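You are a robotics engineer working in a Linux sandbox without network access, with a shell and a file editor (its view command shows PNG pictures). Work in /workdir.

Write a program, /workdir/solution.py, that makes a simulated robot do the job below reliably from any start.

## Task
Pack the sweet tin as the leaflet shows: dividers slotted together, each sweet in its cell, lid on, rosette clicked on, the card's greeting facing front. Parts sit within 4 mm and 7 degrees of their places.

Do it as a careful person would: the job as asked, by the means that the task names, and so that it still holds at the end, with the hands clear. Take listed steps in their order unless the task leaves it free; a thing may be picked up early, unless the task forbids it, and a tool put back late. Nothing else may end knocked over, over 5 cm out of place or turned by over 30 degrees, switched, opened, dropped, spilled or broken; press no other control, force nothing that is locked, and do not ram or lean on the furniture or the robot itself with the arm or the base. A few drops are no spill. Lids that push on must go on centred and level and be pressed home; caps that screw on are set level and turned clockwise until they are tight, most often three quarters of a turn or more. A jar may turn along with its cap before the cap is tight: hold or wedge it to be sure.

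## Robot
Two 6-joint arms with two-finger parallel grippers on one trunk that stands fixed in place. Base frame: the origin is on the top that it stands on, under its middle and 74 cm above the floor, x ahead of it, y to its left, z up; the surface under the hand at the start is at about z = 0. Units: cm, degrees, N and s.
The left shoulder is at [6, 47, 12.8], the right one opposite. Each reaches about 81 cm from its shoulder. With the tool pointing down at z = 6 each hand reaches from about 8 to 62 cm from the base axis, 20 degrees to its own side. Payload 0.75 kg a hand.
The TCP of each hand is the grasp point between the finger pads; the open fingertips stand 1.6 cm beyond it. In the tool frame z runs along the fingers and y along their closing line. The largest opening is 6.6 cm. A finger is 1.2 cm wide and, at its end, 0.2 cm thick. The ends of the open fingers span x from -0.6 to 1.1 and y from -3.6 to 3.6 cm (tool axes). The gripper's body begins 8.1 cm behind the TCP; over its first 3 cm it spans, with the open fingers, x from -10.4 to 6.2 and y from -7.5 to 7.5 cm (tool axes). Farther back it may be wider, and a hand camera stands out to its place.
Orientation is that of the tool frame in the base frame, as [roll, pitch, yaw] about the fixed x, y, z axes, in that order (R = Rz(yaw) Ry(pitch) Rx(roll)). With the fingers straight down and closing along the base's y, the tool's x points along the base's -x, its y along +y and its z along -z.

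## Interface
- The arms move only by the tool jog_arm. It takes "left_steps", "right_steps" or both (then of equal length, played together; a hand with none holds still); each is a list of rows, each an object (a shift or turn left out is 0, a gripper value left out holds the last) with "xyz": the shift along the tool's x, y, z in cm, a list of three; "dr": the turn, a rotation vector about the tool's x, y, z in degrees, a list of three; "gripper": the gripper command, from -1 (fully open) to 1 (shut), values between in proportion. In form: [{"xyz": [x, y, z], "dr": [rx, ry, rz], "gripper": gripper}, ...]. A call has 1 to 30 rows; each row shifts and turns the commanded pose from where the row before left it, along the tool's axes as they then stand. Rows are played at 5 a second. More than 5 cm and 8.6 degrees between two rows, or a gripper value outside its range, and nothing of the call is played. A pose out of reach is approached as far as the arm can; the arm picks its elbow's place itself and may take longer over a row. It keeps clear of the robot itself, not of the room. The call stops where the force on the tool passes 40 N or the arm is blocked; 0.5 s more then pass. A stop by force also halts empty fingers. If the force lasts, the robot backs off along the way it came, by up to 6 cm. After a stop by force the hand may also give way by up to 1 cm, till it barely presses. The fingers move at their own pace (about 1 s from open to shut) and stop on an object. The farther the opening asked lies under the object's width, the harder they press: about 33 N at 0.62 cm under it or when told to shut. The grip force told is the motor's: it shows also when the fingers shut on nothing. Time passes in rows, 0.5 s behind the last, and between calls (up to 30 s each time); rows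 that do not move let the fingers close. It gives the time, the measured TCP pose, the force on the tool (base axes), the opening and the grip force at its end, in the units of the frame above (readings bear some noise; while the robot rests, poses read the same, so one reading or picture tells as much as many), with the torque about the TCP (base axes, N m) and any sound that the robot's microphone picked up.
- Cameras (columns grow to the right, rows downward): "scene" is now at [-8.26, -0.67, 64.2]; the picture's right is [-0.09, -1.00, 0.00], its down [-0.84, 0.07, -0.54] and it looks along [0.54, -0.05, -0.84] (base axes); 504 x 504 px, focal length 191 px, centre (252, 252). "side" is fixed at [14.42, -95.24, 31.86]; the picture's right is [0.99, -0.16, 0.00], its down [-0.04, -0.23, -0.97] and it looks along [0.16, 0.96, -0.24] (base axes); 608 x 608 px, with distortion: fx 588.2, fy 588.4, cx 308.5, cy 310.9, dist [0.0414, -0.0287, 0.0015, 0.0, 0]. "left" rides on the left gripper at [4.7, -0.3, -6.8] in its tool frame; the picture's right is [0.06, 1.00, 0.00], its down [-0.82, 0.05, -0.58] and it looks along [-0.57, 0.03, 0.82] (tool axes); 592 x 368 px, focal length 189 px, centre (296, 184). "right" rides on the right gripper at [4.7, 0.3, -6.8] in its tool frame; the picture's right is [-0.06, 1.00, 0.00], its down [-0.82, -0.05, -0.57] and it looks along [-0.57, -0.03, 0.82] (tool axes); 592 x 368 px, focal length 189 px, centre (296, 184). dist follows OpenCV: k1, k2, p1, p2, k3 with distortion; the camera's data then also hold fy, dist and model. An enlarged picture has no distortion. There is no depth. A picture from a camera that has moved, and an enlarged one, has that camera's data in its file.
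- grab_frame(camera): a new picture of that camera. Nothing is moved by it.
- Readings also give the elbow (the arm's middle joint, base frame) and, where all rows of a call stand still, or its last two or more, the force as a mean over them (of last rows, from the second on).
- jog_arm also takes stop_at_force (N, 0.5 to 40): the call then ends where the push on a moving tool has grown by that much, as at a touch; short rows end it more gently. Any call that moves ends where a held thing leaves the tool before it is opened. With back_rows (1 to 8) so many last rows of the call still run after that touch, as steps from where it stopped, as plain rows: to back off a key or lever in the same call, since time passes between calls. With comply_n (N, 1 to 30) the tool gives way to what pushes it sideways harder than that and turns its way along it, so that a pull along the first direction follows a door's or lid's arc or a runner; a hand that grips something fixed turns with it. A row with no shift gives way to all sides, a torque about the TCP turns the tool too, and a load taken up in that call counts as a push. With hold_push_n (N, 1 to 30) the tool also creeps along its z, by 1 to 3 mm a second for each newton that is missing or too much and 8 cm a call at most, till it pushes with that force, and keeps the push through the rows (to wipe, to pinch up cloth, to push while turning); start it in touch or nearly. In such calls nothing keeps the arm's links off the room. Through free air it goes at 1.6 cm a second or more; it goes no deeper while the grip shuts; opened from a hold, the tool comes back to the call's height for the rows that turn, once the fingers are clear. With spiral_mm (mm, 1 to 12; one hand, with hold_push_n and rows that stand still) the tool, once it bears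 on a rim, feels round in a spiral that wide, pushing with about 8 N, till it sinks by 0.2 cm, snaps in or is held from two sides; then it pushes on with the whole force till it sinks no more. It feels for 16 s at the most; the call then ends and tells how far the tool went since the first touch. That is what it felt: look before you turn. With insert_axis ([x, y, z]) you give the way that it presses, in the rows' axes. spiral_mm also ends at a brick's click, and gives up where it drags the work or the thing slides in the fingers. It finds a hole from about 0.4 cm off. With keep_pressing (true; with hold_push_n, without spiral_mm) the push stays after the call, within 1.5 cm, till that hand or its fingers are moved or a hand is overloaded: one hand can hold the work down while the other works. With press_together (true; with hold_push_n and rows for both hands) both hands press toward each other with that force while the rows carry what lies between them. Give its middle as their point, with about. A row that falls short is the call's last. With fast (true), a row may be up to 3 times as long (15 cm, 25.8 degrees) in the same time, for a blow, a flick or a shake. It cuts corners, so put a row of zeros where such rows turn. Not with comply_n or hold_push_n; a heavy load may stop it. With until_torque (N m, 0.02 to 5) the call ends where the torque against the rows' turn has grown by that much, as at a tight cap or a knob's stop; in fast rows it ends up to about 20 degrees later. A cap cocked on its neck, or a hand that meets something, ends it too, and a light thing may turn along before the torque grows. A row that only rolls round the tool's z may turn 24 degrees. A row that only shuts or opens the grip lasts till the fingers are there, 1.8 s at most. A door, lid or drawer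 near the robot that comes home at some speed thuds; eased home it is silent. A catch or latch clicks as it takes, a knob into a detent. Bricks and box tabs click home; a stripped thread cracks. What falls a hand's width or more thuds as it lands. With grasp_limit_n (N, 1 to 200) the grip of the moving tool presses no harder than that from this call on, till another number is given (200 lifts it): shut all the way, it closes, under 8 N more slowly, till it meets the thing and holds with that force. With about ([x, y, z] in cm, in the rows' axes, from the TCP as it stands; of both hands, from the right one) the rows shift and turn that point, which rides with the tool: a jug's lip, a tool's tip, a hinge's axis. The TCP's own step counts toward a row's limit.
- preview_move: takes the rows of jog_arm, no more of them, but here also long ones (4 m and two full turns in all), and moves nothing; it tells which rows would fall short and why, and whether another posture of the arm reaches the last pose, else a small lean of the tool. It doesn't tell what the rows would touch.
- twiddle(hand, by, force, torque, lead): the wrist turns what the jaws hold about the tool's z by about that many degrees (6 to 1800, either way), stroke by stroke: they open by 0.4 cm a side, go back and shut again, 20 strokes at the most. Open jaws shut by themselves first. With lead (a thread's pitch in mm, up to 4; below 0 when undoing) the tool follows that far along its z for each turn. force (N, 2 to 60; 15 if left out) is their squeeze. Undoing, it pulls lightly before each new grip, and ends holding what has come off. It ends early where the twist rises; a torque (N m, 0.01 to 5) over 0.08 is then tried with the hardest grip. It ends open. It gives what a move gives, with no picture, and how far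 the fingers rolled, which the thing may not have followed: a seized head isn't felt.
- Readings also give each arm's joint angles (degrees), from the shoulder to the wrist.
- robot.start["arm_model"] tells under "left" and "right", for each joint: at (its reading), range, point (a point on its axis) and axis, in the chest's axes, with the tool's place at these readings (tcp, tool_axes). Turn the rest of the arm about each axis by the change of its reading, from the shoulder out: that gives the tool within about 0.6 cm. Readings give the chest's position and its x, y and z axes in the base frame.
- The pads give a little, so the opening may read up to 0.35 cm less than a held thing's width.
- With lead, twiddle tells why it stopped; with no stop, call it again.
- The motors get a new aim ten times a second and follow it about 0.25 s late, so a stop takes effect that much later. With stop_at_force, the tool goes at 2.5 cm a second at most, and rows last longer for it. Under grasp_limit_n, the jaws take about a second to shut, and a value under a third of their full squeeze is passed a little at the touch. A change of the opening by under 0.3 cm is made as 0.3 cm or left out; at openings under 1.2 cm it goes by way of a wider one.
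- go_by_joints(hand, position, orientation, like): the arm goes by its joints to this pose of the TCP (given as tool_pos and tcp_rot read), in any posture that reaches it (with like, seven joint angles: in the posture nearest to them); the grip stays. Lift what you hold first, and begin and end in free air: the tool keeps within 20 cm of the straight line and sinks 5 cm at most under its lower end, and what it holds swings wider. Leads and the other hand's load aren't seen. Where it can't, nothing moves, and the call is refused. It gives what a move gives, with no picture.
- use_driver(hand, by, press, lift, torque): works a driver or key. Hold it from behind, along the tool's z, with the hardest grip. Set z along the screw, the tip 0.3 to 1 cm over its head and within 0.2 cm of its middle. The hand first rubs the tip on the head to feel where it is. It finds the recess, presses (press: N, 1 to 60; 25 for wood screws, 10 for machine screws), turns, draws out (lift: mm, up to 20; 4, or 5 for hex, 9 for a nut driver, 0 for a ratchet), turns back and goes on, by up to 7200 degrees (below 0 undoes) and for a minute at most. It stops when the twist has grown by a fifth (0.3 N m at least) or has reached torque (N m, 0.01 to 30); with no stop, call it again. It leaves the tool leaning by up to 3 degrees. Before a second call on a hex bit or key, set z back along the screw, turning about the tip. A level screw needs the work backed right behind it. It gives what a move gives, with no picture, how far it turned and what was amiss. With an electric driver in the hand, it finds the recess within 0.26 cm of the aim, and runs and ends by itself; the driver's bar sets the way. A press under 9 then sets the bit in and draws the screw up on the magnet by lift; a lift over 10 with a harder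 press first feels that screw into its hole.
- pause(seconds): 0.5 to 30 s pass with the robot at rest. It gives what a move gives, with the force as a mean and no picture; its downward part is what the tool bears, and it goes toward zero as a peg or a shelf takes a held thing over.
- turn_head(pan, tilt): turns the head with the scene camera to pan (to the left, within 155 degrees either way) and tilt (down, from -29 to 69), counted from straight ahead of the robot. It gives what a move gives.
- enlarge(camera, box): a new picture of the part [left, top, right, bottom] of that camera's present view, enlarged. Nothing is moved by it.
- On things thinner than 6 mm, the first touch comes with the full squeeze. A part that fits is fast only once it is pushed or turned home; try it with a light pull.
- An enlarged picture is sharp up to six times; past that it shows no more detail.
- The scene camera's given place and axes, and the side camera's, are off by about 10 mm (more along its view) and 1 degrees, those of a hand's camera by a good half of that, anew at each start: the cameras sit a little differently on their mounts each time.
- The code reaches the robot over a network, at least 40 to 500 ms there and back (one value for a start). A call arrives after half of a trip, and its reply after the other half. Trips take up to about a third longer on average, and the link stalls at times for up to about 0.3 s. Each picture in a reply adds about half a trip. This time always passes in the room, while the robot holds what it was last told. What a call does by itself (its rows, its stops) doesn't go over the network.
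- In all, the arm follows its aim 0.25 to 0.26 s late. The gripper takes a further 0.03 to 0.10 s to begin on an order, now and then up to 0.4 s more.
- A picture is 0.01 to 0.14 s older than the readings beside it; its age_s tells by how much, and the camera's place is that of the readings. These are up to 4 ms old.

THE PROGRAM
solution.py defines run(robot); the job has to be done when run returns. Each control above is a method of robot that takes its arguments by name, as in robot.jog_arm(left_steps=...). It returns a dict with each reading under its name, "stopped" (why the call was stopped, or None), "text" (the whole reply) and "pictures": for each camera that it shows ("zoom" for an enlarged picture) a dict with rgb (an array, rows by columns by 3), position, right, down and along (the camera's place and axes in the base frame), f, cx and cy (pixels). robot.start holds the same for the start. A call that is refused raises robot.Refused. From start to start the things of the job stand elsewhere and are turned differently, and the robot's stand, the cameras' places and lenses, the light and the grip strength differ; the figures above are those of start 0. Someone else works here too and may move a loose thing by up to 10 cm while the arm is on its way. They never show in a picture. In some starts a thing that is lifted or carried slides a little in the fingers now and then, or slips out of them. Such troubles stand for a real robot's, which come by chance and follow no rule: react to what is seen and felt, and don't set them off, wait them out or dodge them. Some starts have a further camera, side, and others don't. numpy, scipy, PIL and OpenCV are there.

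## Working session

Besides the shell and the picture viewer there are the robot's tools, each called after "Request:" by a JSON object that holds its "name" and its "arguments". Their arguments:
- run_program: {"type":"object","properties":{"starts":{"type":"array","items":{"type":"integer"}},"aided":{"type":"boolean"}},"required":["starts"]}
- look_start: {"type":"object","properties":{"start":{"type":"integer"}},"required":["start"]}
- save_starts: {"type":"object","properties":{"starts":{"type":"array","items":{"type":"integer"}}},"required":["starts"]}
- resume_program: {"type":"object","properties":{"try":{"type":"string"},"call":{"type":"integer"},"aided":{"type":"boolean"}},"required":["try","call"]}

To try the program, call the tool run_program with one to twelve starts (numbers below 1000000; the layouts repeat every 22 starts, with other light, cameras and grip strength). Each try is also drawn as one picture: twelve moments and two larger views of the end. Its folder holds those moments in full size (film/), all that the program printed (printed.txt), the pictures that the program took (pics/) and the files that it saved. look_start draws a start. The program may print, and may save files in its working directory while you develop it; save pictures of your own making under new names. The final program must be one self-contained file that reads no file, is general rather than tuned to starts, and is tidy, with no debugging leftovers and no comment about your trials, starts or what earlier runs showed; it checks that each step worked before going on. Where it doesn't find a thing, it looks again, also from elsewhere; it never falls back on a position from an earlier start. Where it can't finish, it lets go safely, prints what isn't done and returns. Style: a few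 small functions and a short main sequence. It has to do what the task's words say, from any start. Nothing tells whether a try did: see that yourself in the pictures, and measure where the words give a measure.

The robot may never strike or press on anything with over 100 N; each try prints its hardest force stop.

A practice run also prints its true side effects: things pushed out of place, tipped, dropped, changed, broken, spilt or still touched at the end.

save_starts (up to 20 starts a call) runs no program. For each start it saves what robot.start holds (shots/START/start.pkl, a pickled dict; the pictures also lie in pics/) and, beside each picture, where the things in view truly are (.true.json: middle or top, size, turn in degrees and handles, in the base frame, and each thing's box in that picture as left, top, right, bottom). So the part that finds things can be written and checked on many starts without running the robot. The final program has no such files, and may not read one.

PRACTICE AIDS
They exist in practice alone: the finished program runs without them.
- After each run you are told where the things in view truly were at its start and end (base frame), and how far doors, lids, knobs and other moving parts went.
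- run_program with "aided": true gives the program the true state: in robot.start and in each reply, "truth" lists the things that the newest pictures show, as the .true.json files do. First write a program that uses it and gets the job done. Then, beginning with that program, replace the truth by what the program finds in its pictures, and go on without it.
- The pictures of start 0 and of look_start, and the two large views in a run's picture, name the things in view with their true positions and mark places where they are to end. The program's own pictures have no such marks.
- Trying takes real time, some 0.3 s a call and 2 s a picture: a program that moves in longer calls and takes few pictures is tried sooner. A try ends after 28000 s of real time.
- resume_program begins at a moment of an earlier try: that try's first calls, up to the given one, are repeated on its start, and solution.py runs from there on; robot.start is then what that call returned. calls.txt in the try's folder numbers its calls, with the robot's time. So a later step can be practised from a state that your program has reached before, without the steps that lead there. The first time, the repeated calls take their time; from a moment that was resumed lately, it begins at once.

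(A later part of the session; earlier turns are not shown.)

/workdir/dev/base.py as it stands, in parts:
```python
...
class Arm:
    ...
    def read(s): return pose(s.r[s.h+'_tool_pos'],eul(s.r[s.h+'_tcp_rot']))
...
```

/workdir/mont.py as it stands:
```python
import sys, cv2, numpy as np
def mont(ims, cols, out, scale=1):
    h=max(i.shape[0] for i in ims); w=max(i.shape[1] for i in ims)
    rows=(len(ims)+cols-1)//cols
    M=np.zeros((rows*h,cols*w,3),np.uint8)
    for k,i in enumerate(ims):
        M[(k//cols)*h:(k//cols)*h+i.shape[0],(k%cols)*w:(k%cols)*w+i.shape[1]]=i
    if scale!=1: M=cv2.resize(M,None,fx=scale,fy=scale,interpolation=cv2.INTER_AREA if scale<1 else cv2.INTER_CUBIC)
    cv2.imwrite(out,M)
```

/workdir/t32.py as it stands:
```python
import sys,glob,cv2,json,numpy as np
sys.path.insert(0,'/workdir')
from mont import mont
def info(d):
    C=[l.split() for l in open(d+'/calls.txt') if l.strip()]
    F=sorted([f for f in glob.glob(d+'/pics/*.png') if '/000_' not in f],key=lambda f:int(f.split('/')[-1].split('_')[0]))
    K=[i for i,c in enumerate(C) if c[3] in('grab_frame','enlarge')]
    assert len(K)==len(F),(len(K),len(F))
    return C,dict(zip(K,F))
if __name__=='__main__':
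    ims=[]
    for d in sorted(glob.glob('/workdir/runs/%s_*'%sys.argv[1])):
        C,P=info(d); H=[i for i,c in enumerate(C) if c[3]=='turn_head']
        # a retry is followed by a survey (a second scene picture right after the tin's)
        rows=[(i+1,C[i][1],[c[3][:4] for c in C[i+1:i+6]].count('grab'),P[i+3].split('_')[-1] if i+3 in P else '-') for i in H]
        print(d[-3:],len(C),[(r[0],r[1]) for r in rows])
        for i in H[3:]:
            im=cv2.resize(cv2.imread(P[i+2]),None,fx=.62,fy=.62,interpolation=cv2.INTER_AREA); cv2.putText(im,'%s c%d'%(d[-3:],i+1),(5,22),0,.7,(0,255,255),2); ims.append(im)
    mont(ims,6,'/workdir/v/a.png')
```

View /workdir/v/last056.png

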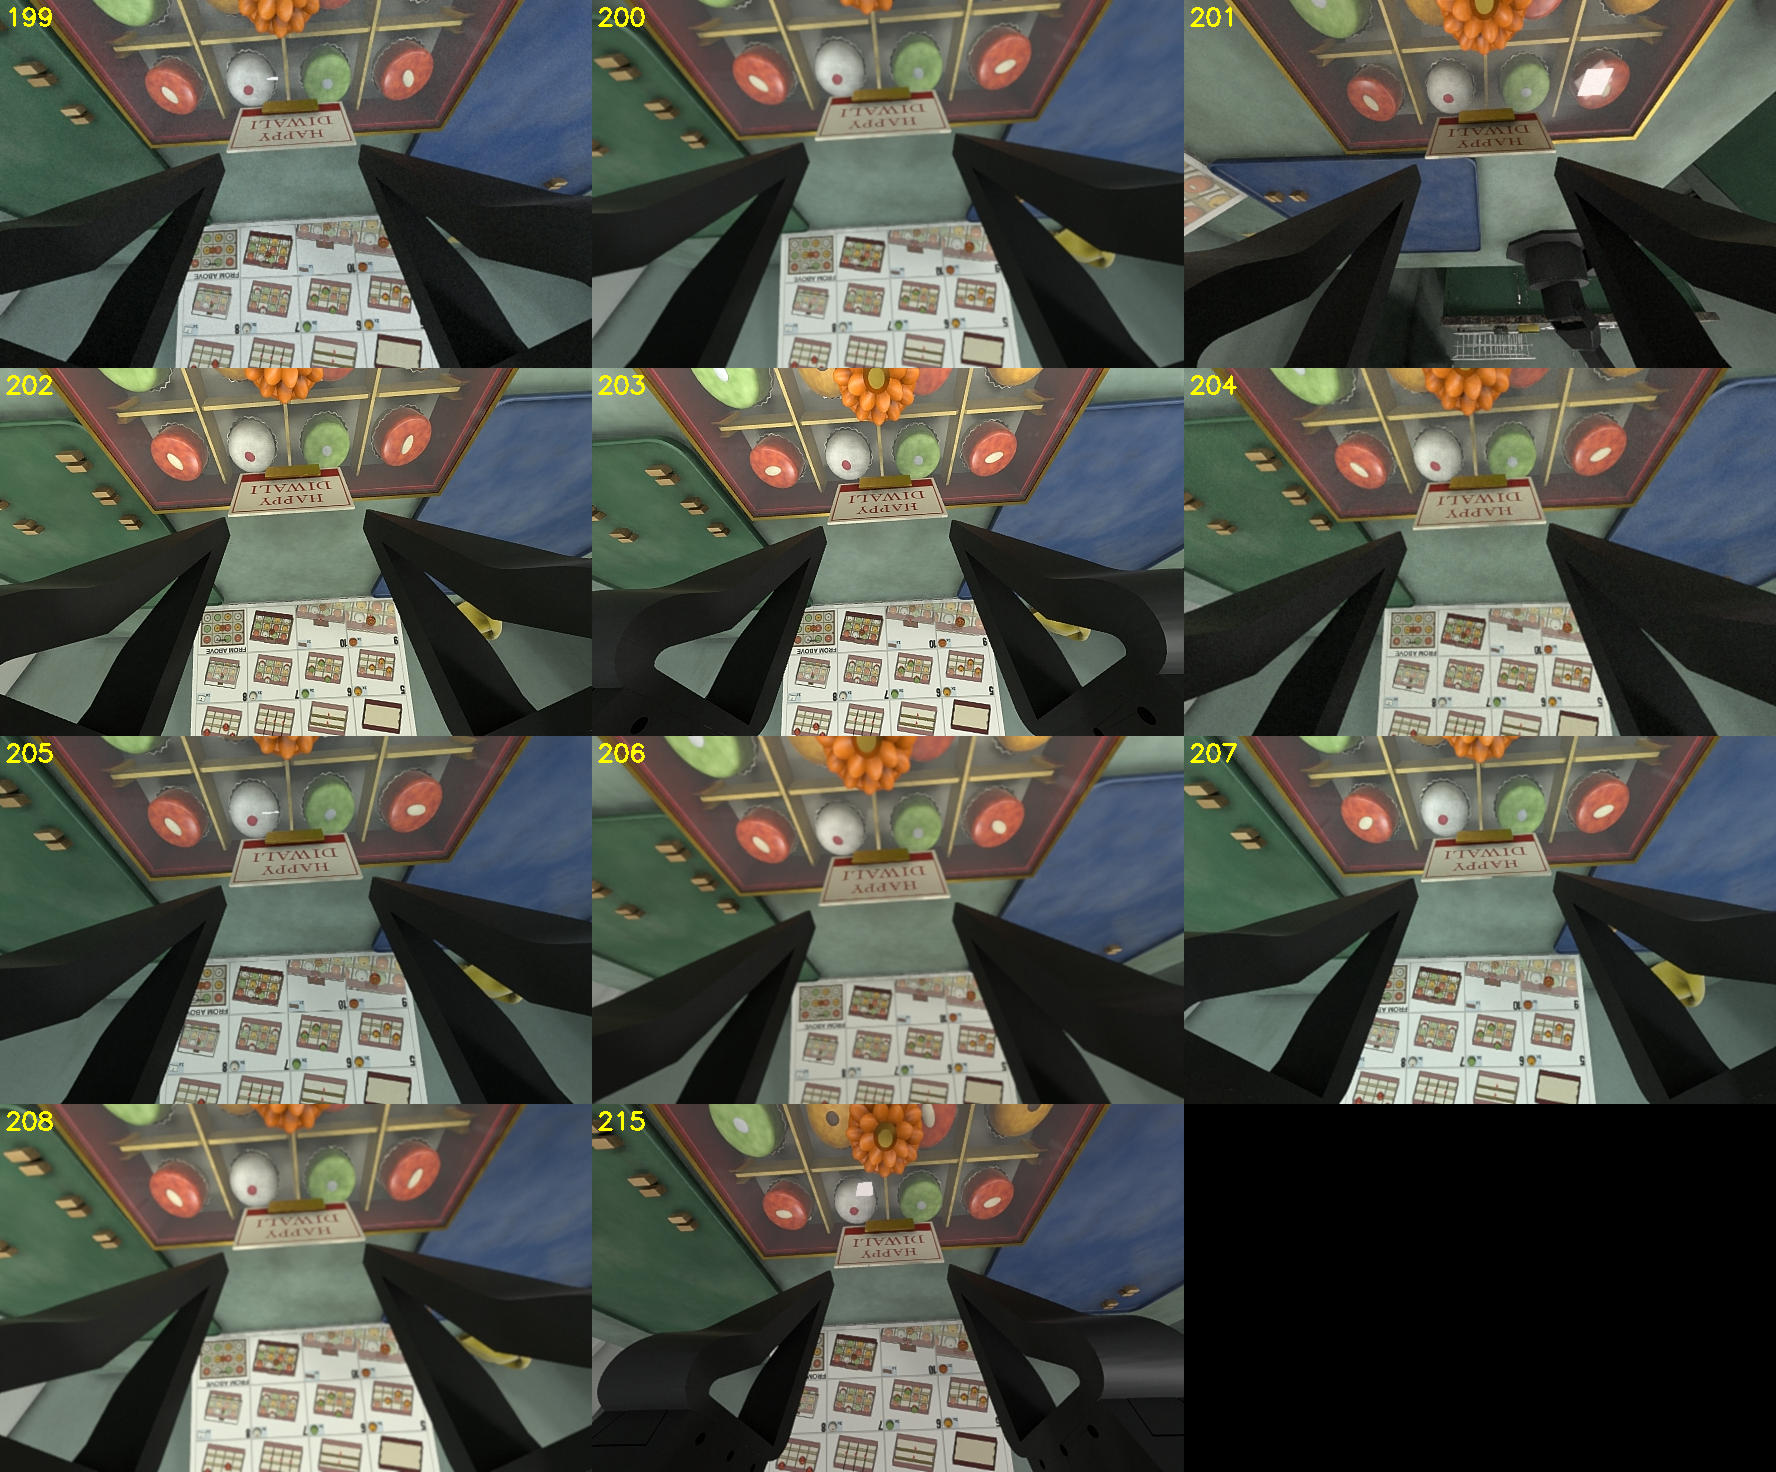

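View /workdir/v/retry056.png

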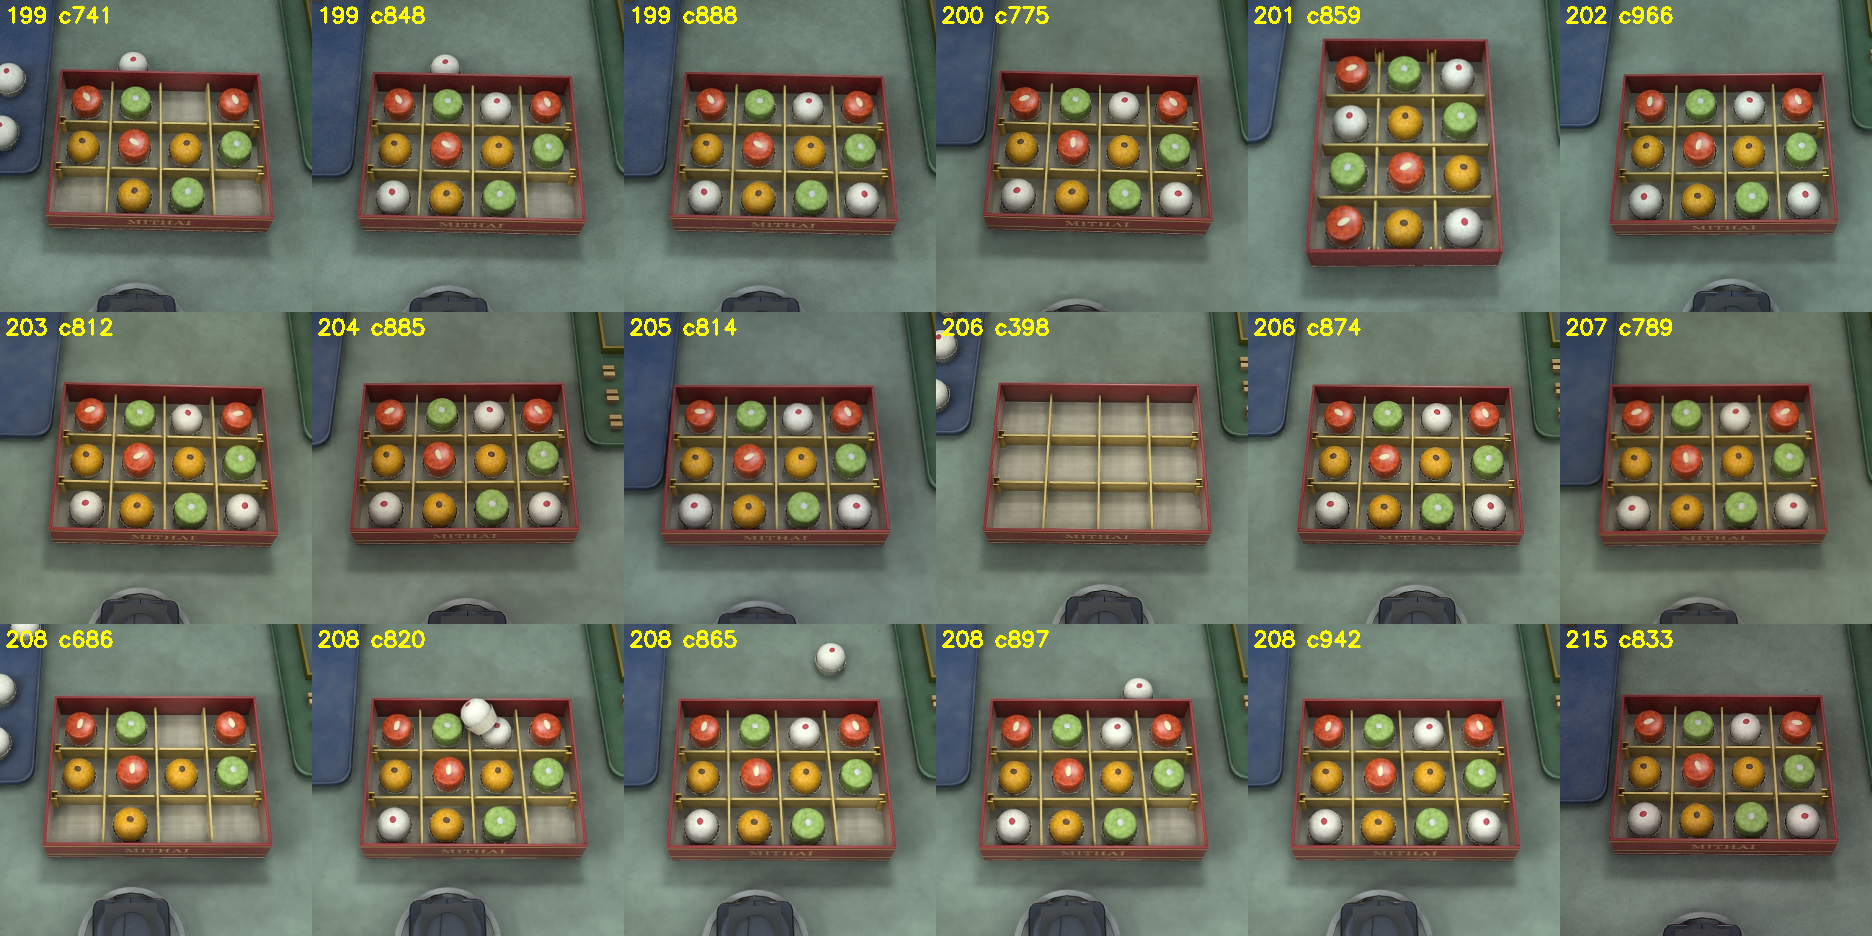

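```bash
cd /workdir && cat > t34.py <<'EOF'
import cv2
from t32 import info
from mont import mont
ims=[]
for s,calls in ((199,[741,848]),(206,[398]),(208,[686,820,865,897])):
    d='/workdir/runs/056_start%d'%s
    C,P=info(d)
    L=open(d+'/calls.txt').read().splitlines()
    for c in calls:
        print('==',s,c)
        for l in L[c-14:c]: print('  ',l[:150])
        ks=[k for k in sorted(P) if k<c-1 and 'zoom' not in P[k]][-4:]
        for k in ks:
            im=cv2.imread(P[k]); im=cv2.resize(im,(474,294),interpolation=cv2.INTER_AREA)
            cv2.putText(im,'%d c%d (%d)'%(s,k+1,c),(5,22),0,.7,(0,255,255),2); ims.append(im)
mont(ims,4,'/workdir/v/b.png')
EOF
python t34.py
```

```text
== 199 741
   728 939.1 s enlarge
   729 941.4 s jog_arm
   730 943.0 s jog_arm
   731 943.0 s grab_frame
   732 943.1 s enlarge
   733 945.9 s jog_arm
   734 948.3 s jog_arm
   735 950.4 s jog_arm
   736 954.1 s jog_arm
   737 955.3 s jog_arm
   738 956.2 s jog_arm
   739 957.0 s go_by_joints
   740 961.4 s jog_arm
   741 962.5 s turn_head
== 199 848
   835 1079.2 s grab_frame
   836 1079.3 s enlarge
   837 1082.3 s jog_arm
   838 1083.8 s jog_arm
   839 1083.9 s grab_frame
   840 1084.0 s enlarge
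   841 1087.2 s jog_arm
   842 1087.3 s grab_frame
   843 1087.4 s enlarge
   844 1089.1 s jog_arm
   845 1091.5 s jog_arm
   846 1092.4 s go_by_joints
   847 1096.5 s jog_arm
   848 1097.6 s turn_head
== 206 398
   385 502.1 s enlarge
   386 502.4 s enlarge
   387 502.5 s enlarge
   388 507.9 s jog_arm
   389 508.1 s preview_move
   390 508.2 s preview_move
   391 510.6 s jog_arm
   392 510.7 s grab_frame
   393 510.8 s enlarge
   394 512.2 s jog_arm
   395 513.6 s jog_arm
   396 514.5 s go_by_joints
   397 516.7 s jog_arm
   398 517.8 s turn_head
== 208 686
   673 1139.9 s enlarge
   674 1142.9 s jog_arm
   675 1144.8 s jog_arm
   676 1146.7 s jog_arm
   677 1147.1 s grab_frame
   678 1147.7 s enlarge
   679 1150.3 s jog_arm
   680 1153.2 s jog_arm
   681 1155.8 s jog_arm
   682 1157.5 s jog_arm
   683 1159.1 s jog_arm
   684 1160.2 s go_by_joints
   685 1164.0 s jog_arm
   686 1165.4 s turn_head
== 208 820
   807 1358.4 s enlarge
   808 1361.3 s jog_arm
   809 1363.2 s jog_arm
   810 1363.7 s grab_frame
   811 1364.3 s enlarge
   812 1366.9 s jog_arm
   813 1369.5 s jog_arm
   814 1372.1 s jog_arm
   815 1378.1 s jog_arm
   816 1380.0 s jog_arm
   817 1381.6 s jog_arm
   818 1382.8 s go_by_joints
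   819 1387.7 s jog_arm
   820 1389.1 s turn_head
== 208 865
   852 1443.4 s jog_arm
   853 1445.3 s jog_arm
   854 1448.5 s jog_arm
   855 1450.5 s jog_arm
   856 1453.3 s jog_arm
   857 1459.8 s jog_arm
   858 1462.9 s jog_arm
   859 1464.4 s jog_arm
   860 1466.4 s jog_arm
   861 1467.9 s jog_arm
   862 1469.6 s jog_arm
   863 1470.8 s go_by_joints
   864 1474.7 s jog_arm
   865 1476.1 s turn_head
== 208 897
   884 1499.8 s grab_frame
   885 1500.5 s enlarge
   886 1503.3 s jog_arm
   887 1503.7 s grab_frame
   888 1504.3 s enlarge
   889 1506.9 s jog_arm
   890 1509.5 s jog_arm
   891 1512.1 s jog_arm
   892 1515.3 s jog_arm
   893 1516.8 s jog_arm
   894 1518.1 s jog_arm
   895 1519.3 s go_by_joints
   896 1523.2 s jog_arm
   897 1524.6 s turn_head
```

View /workdir/v/b.png

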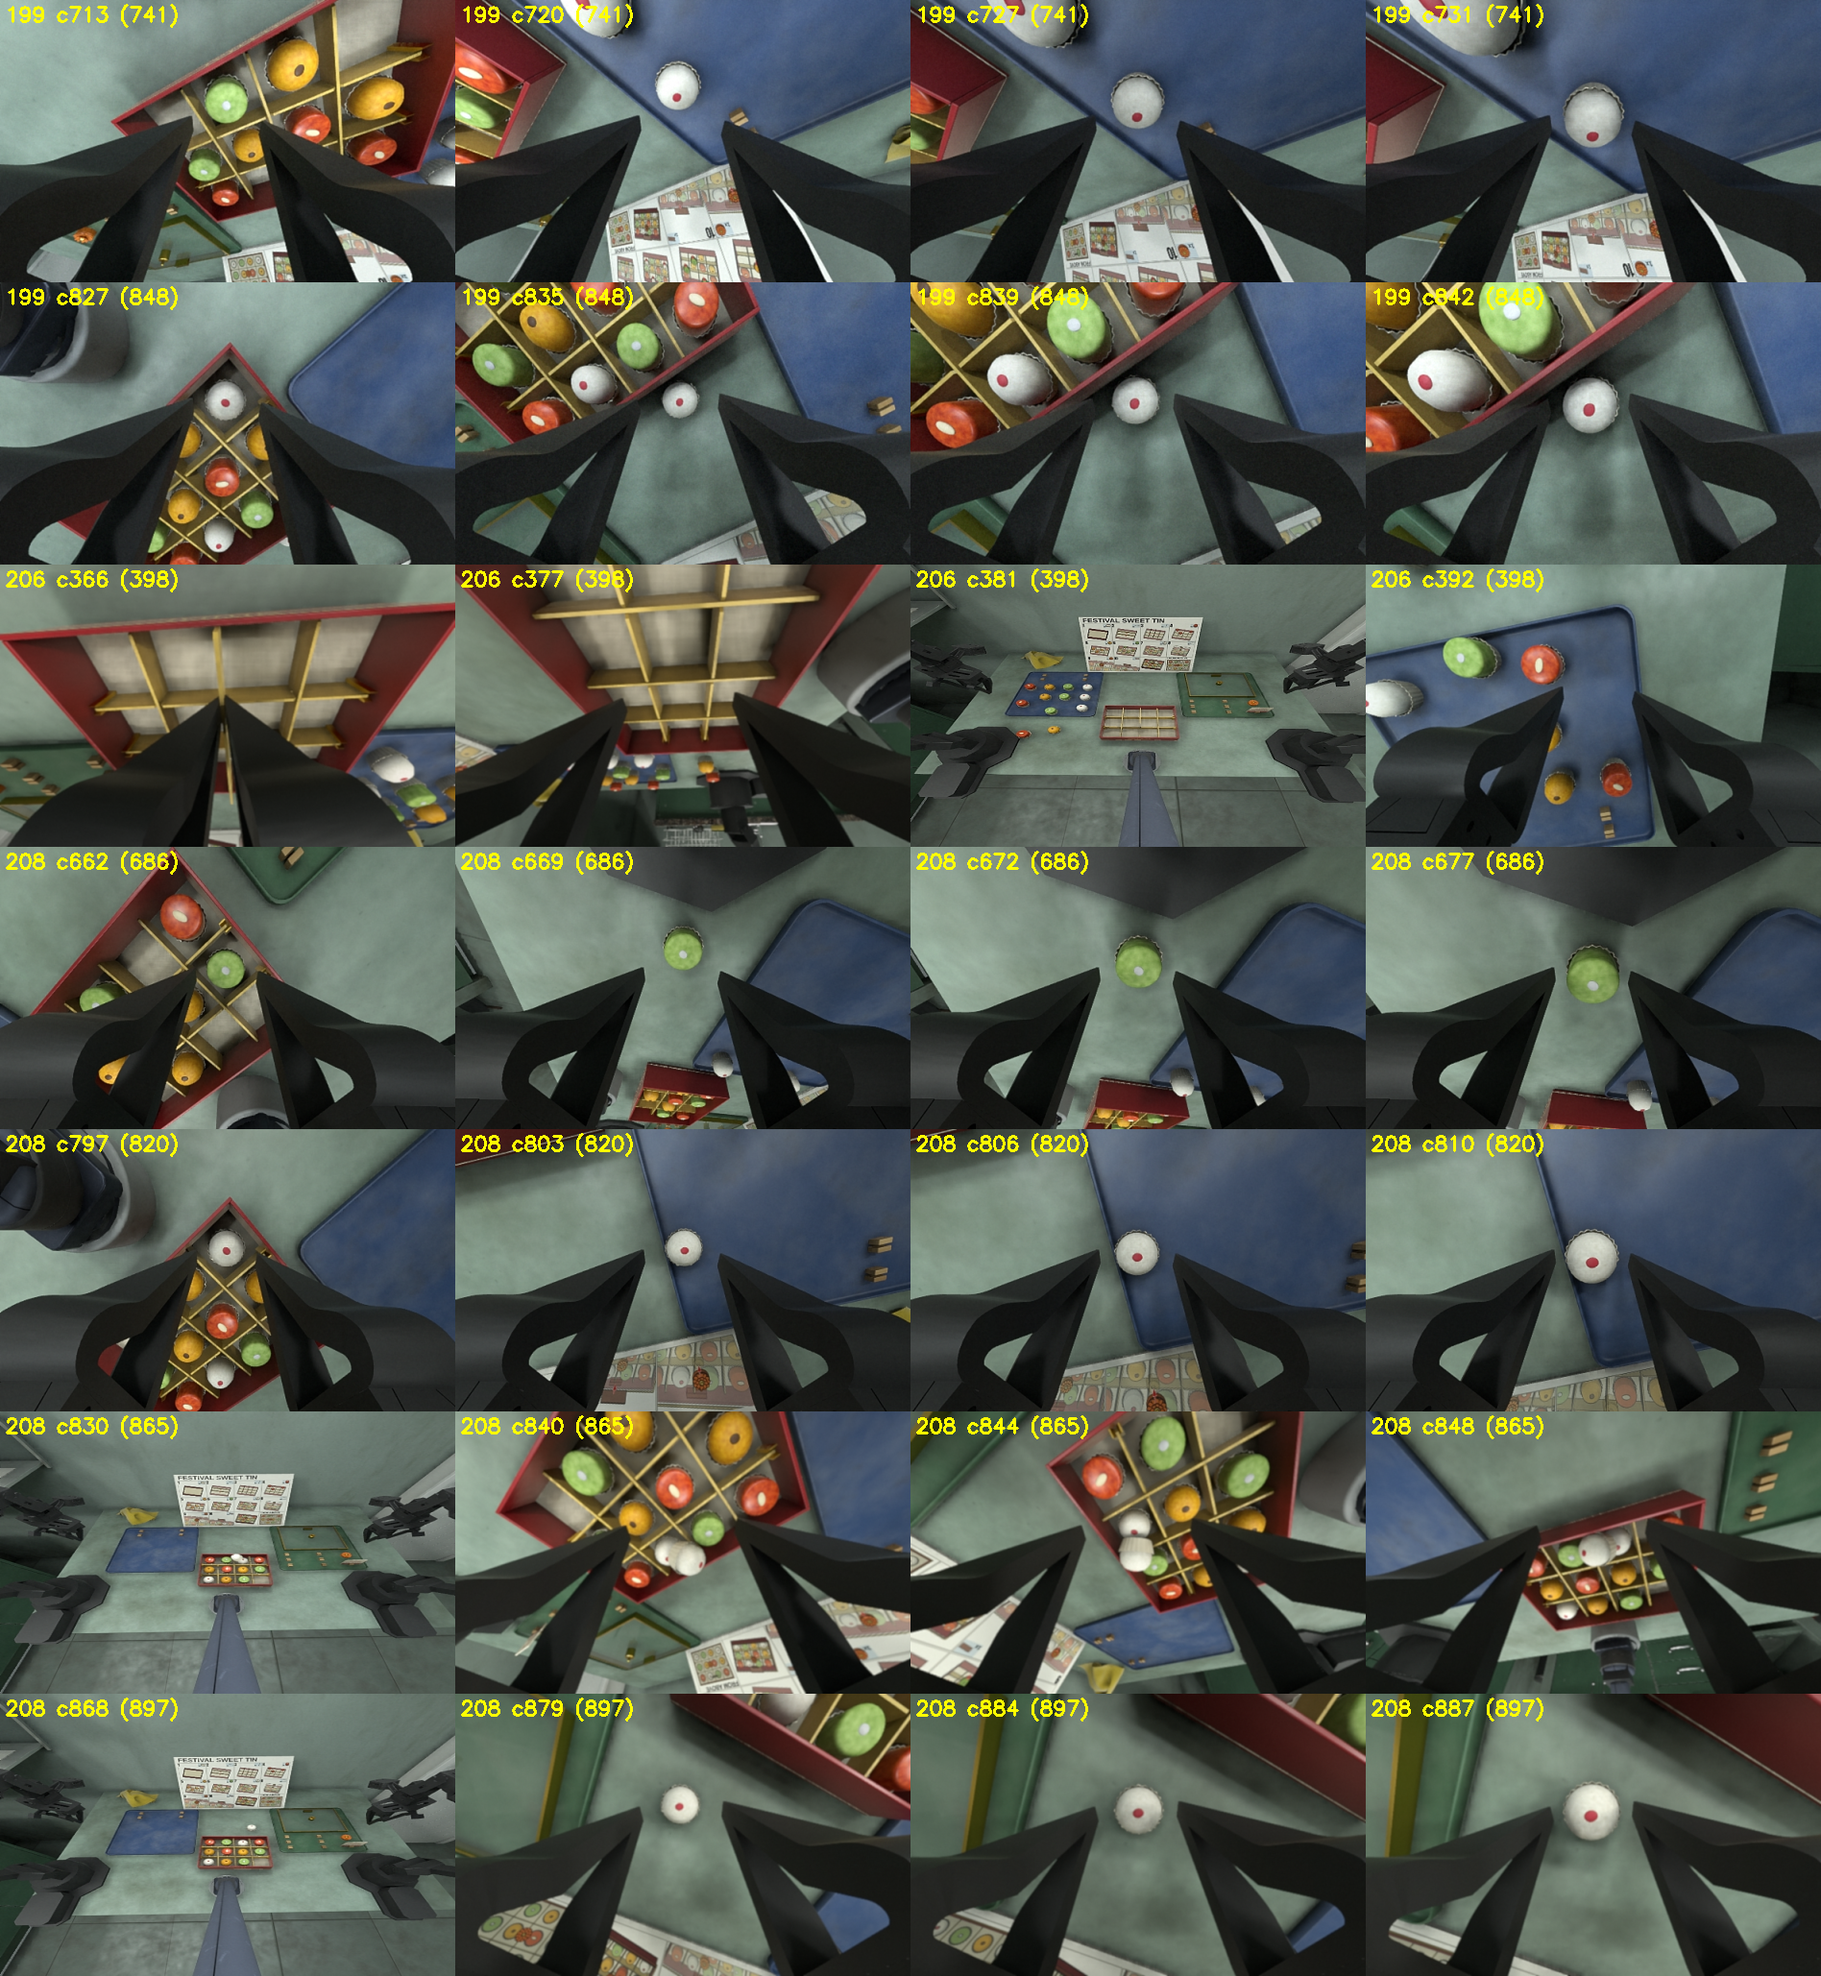

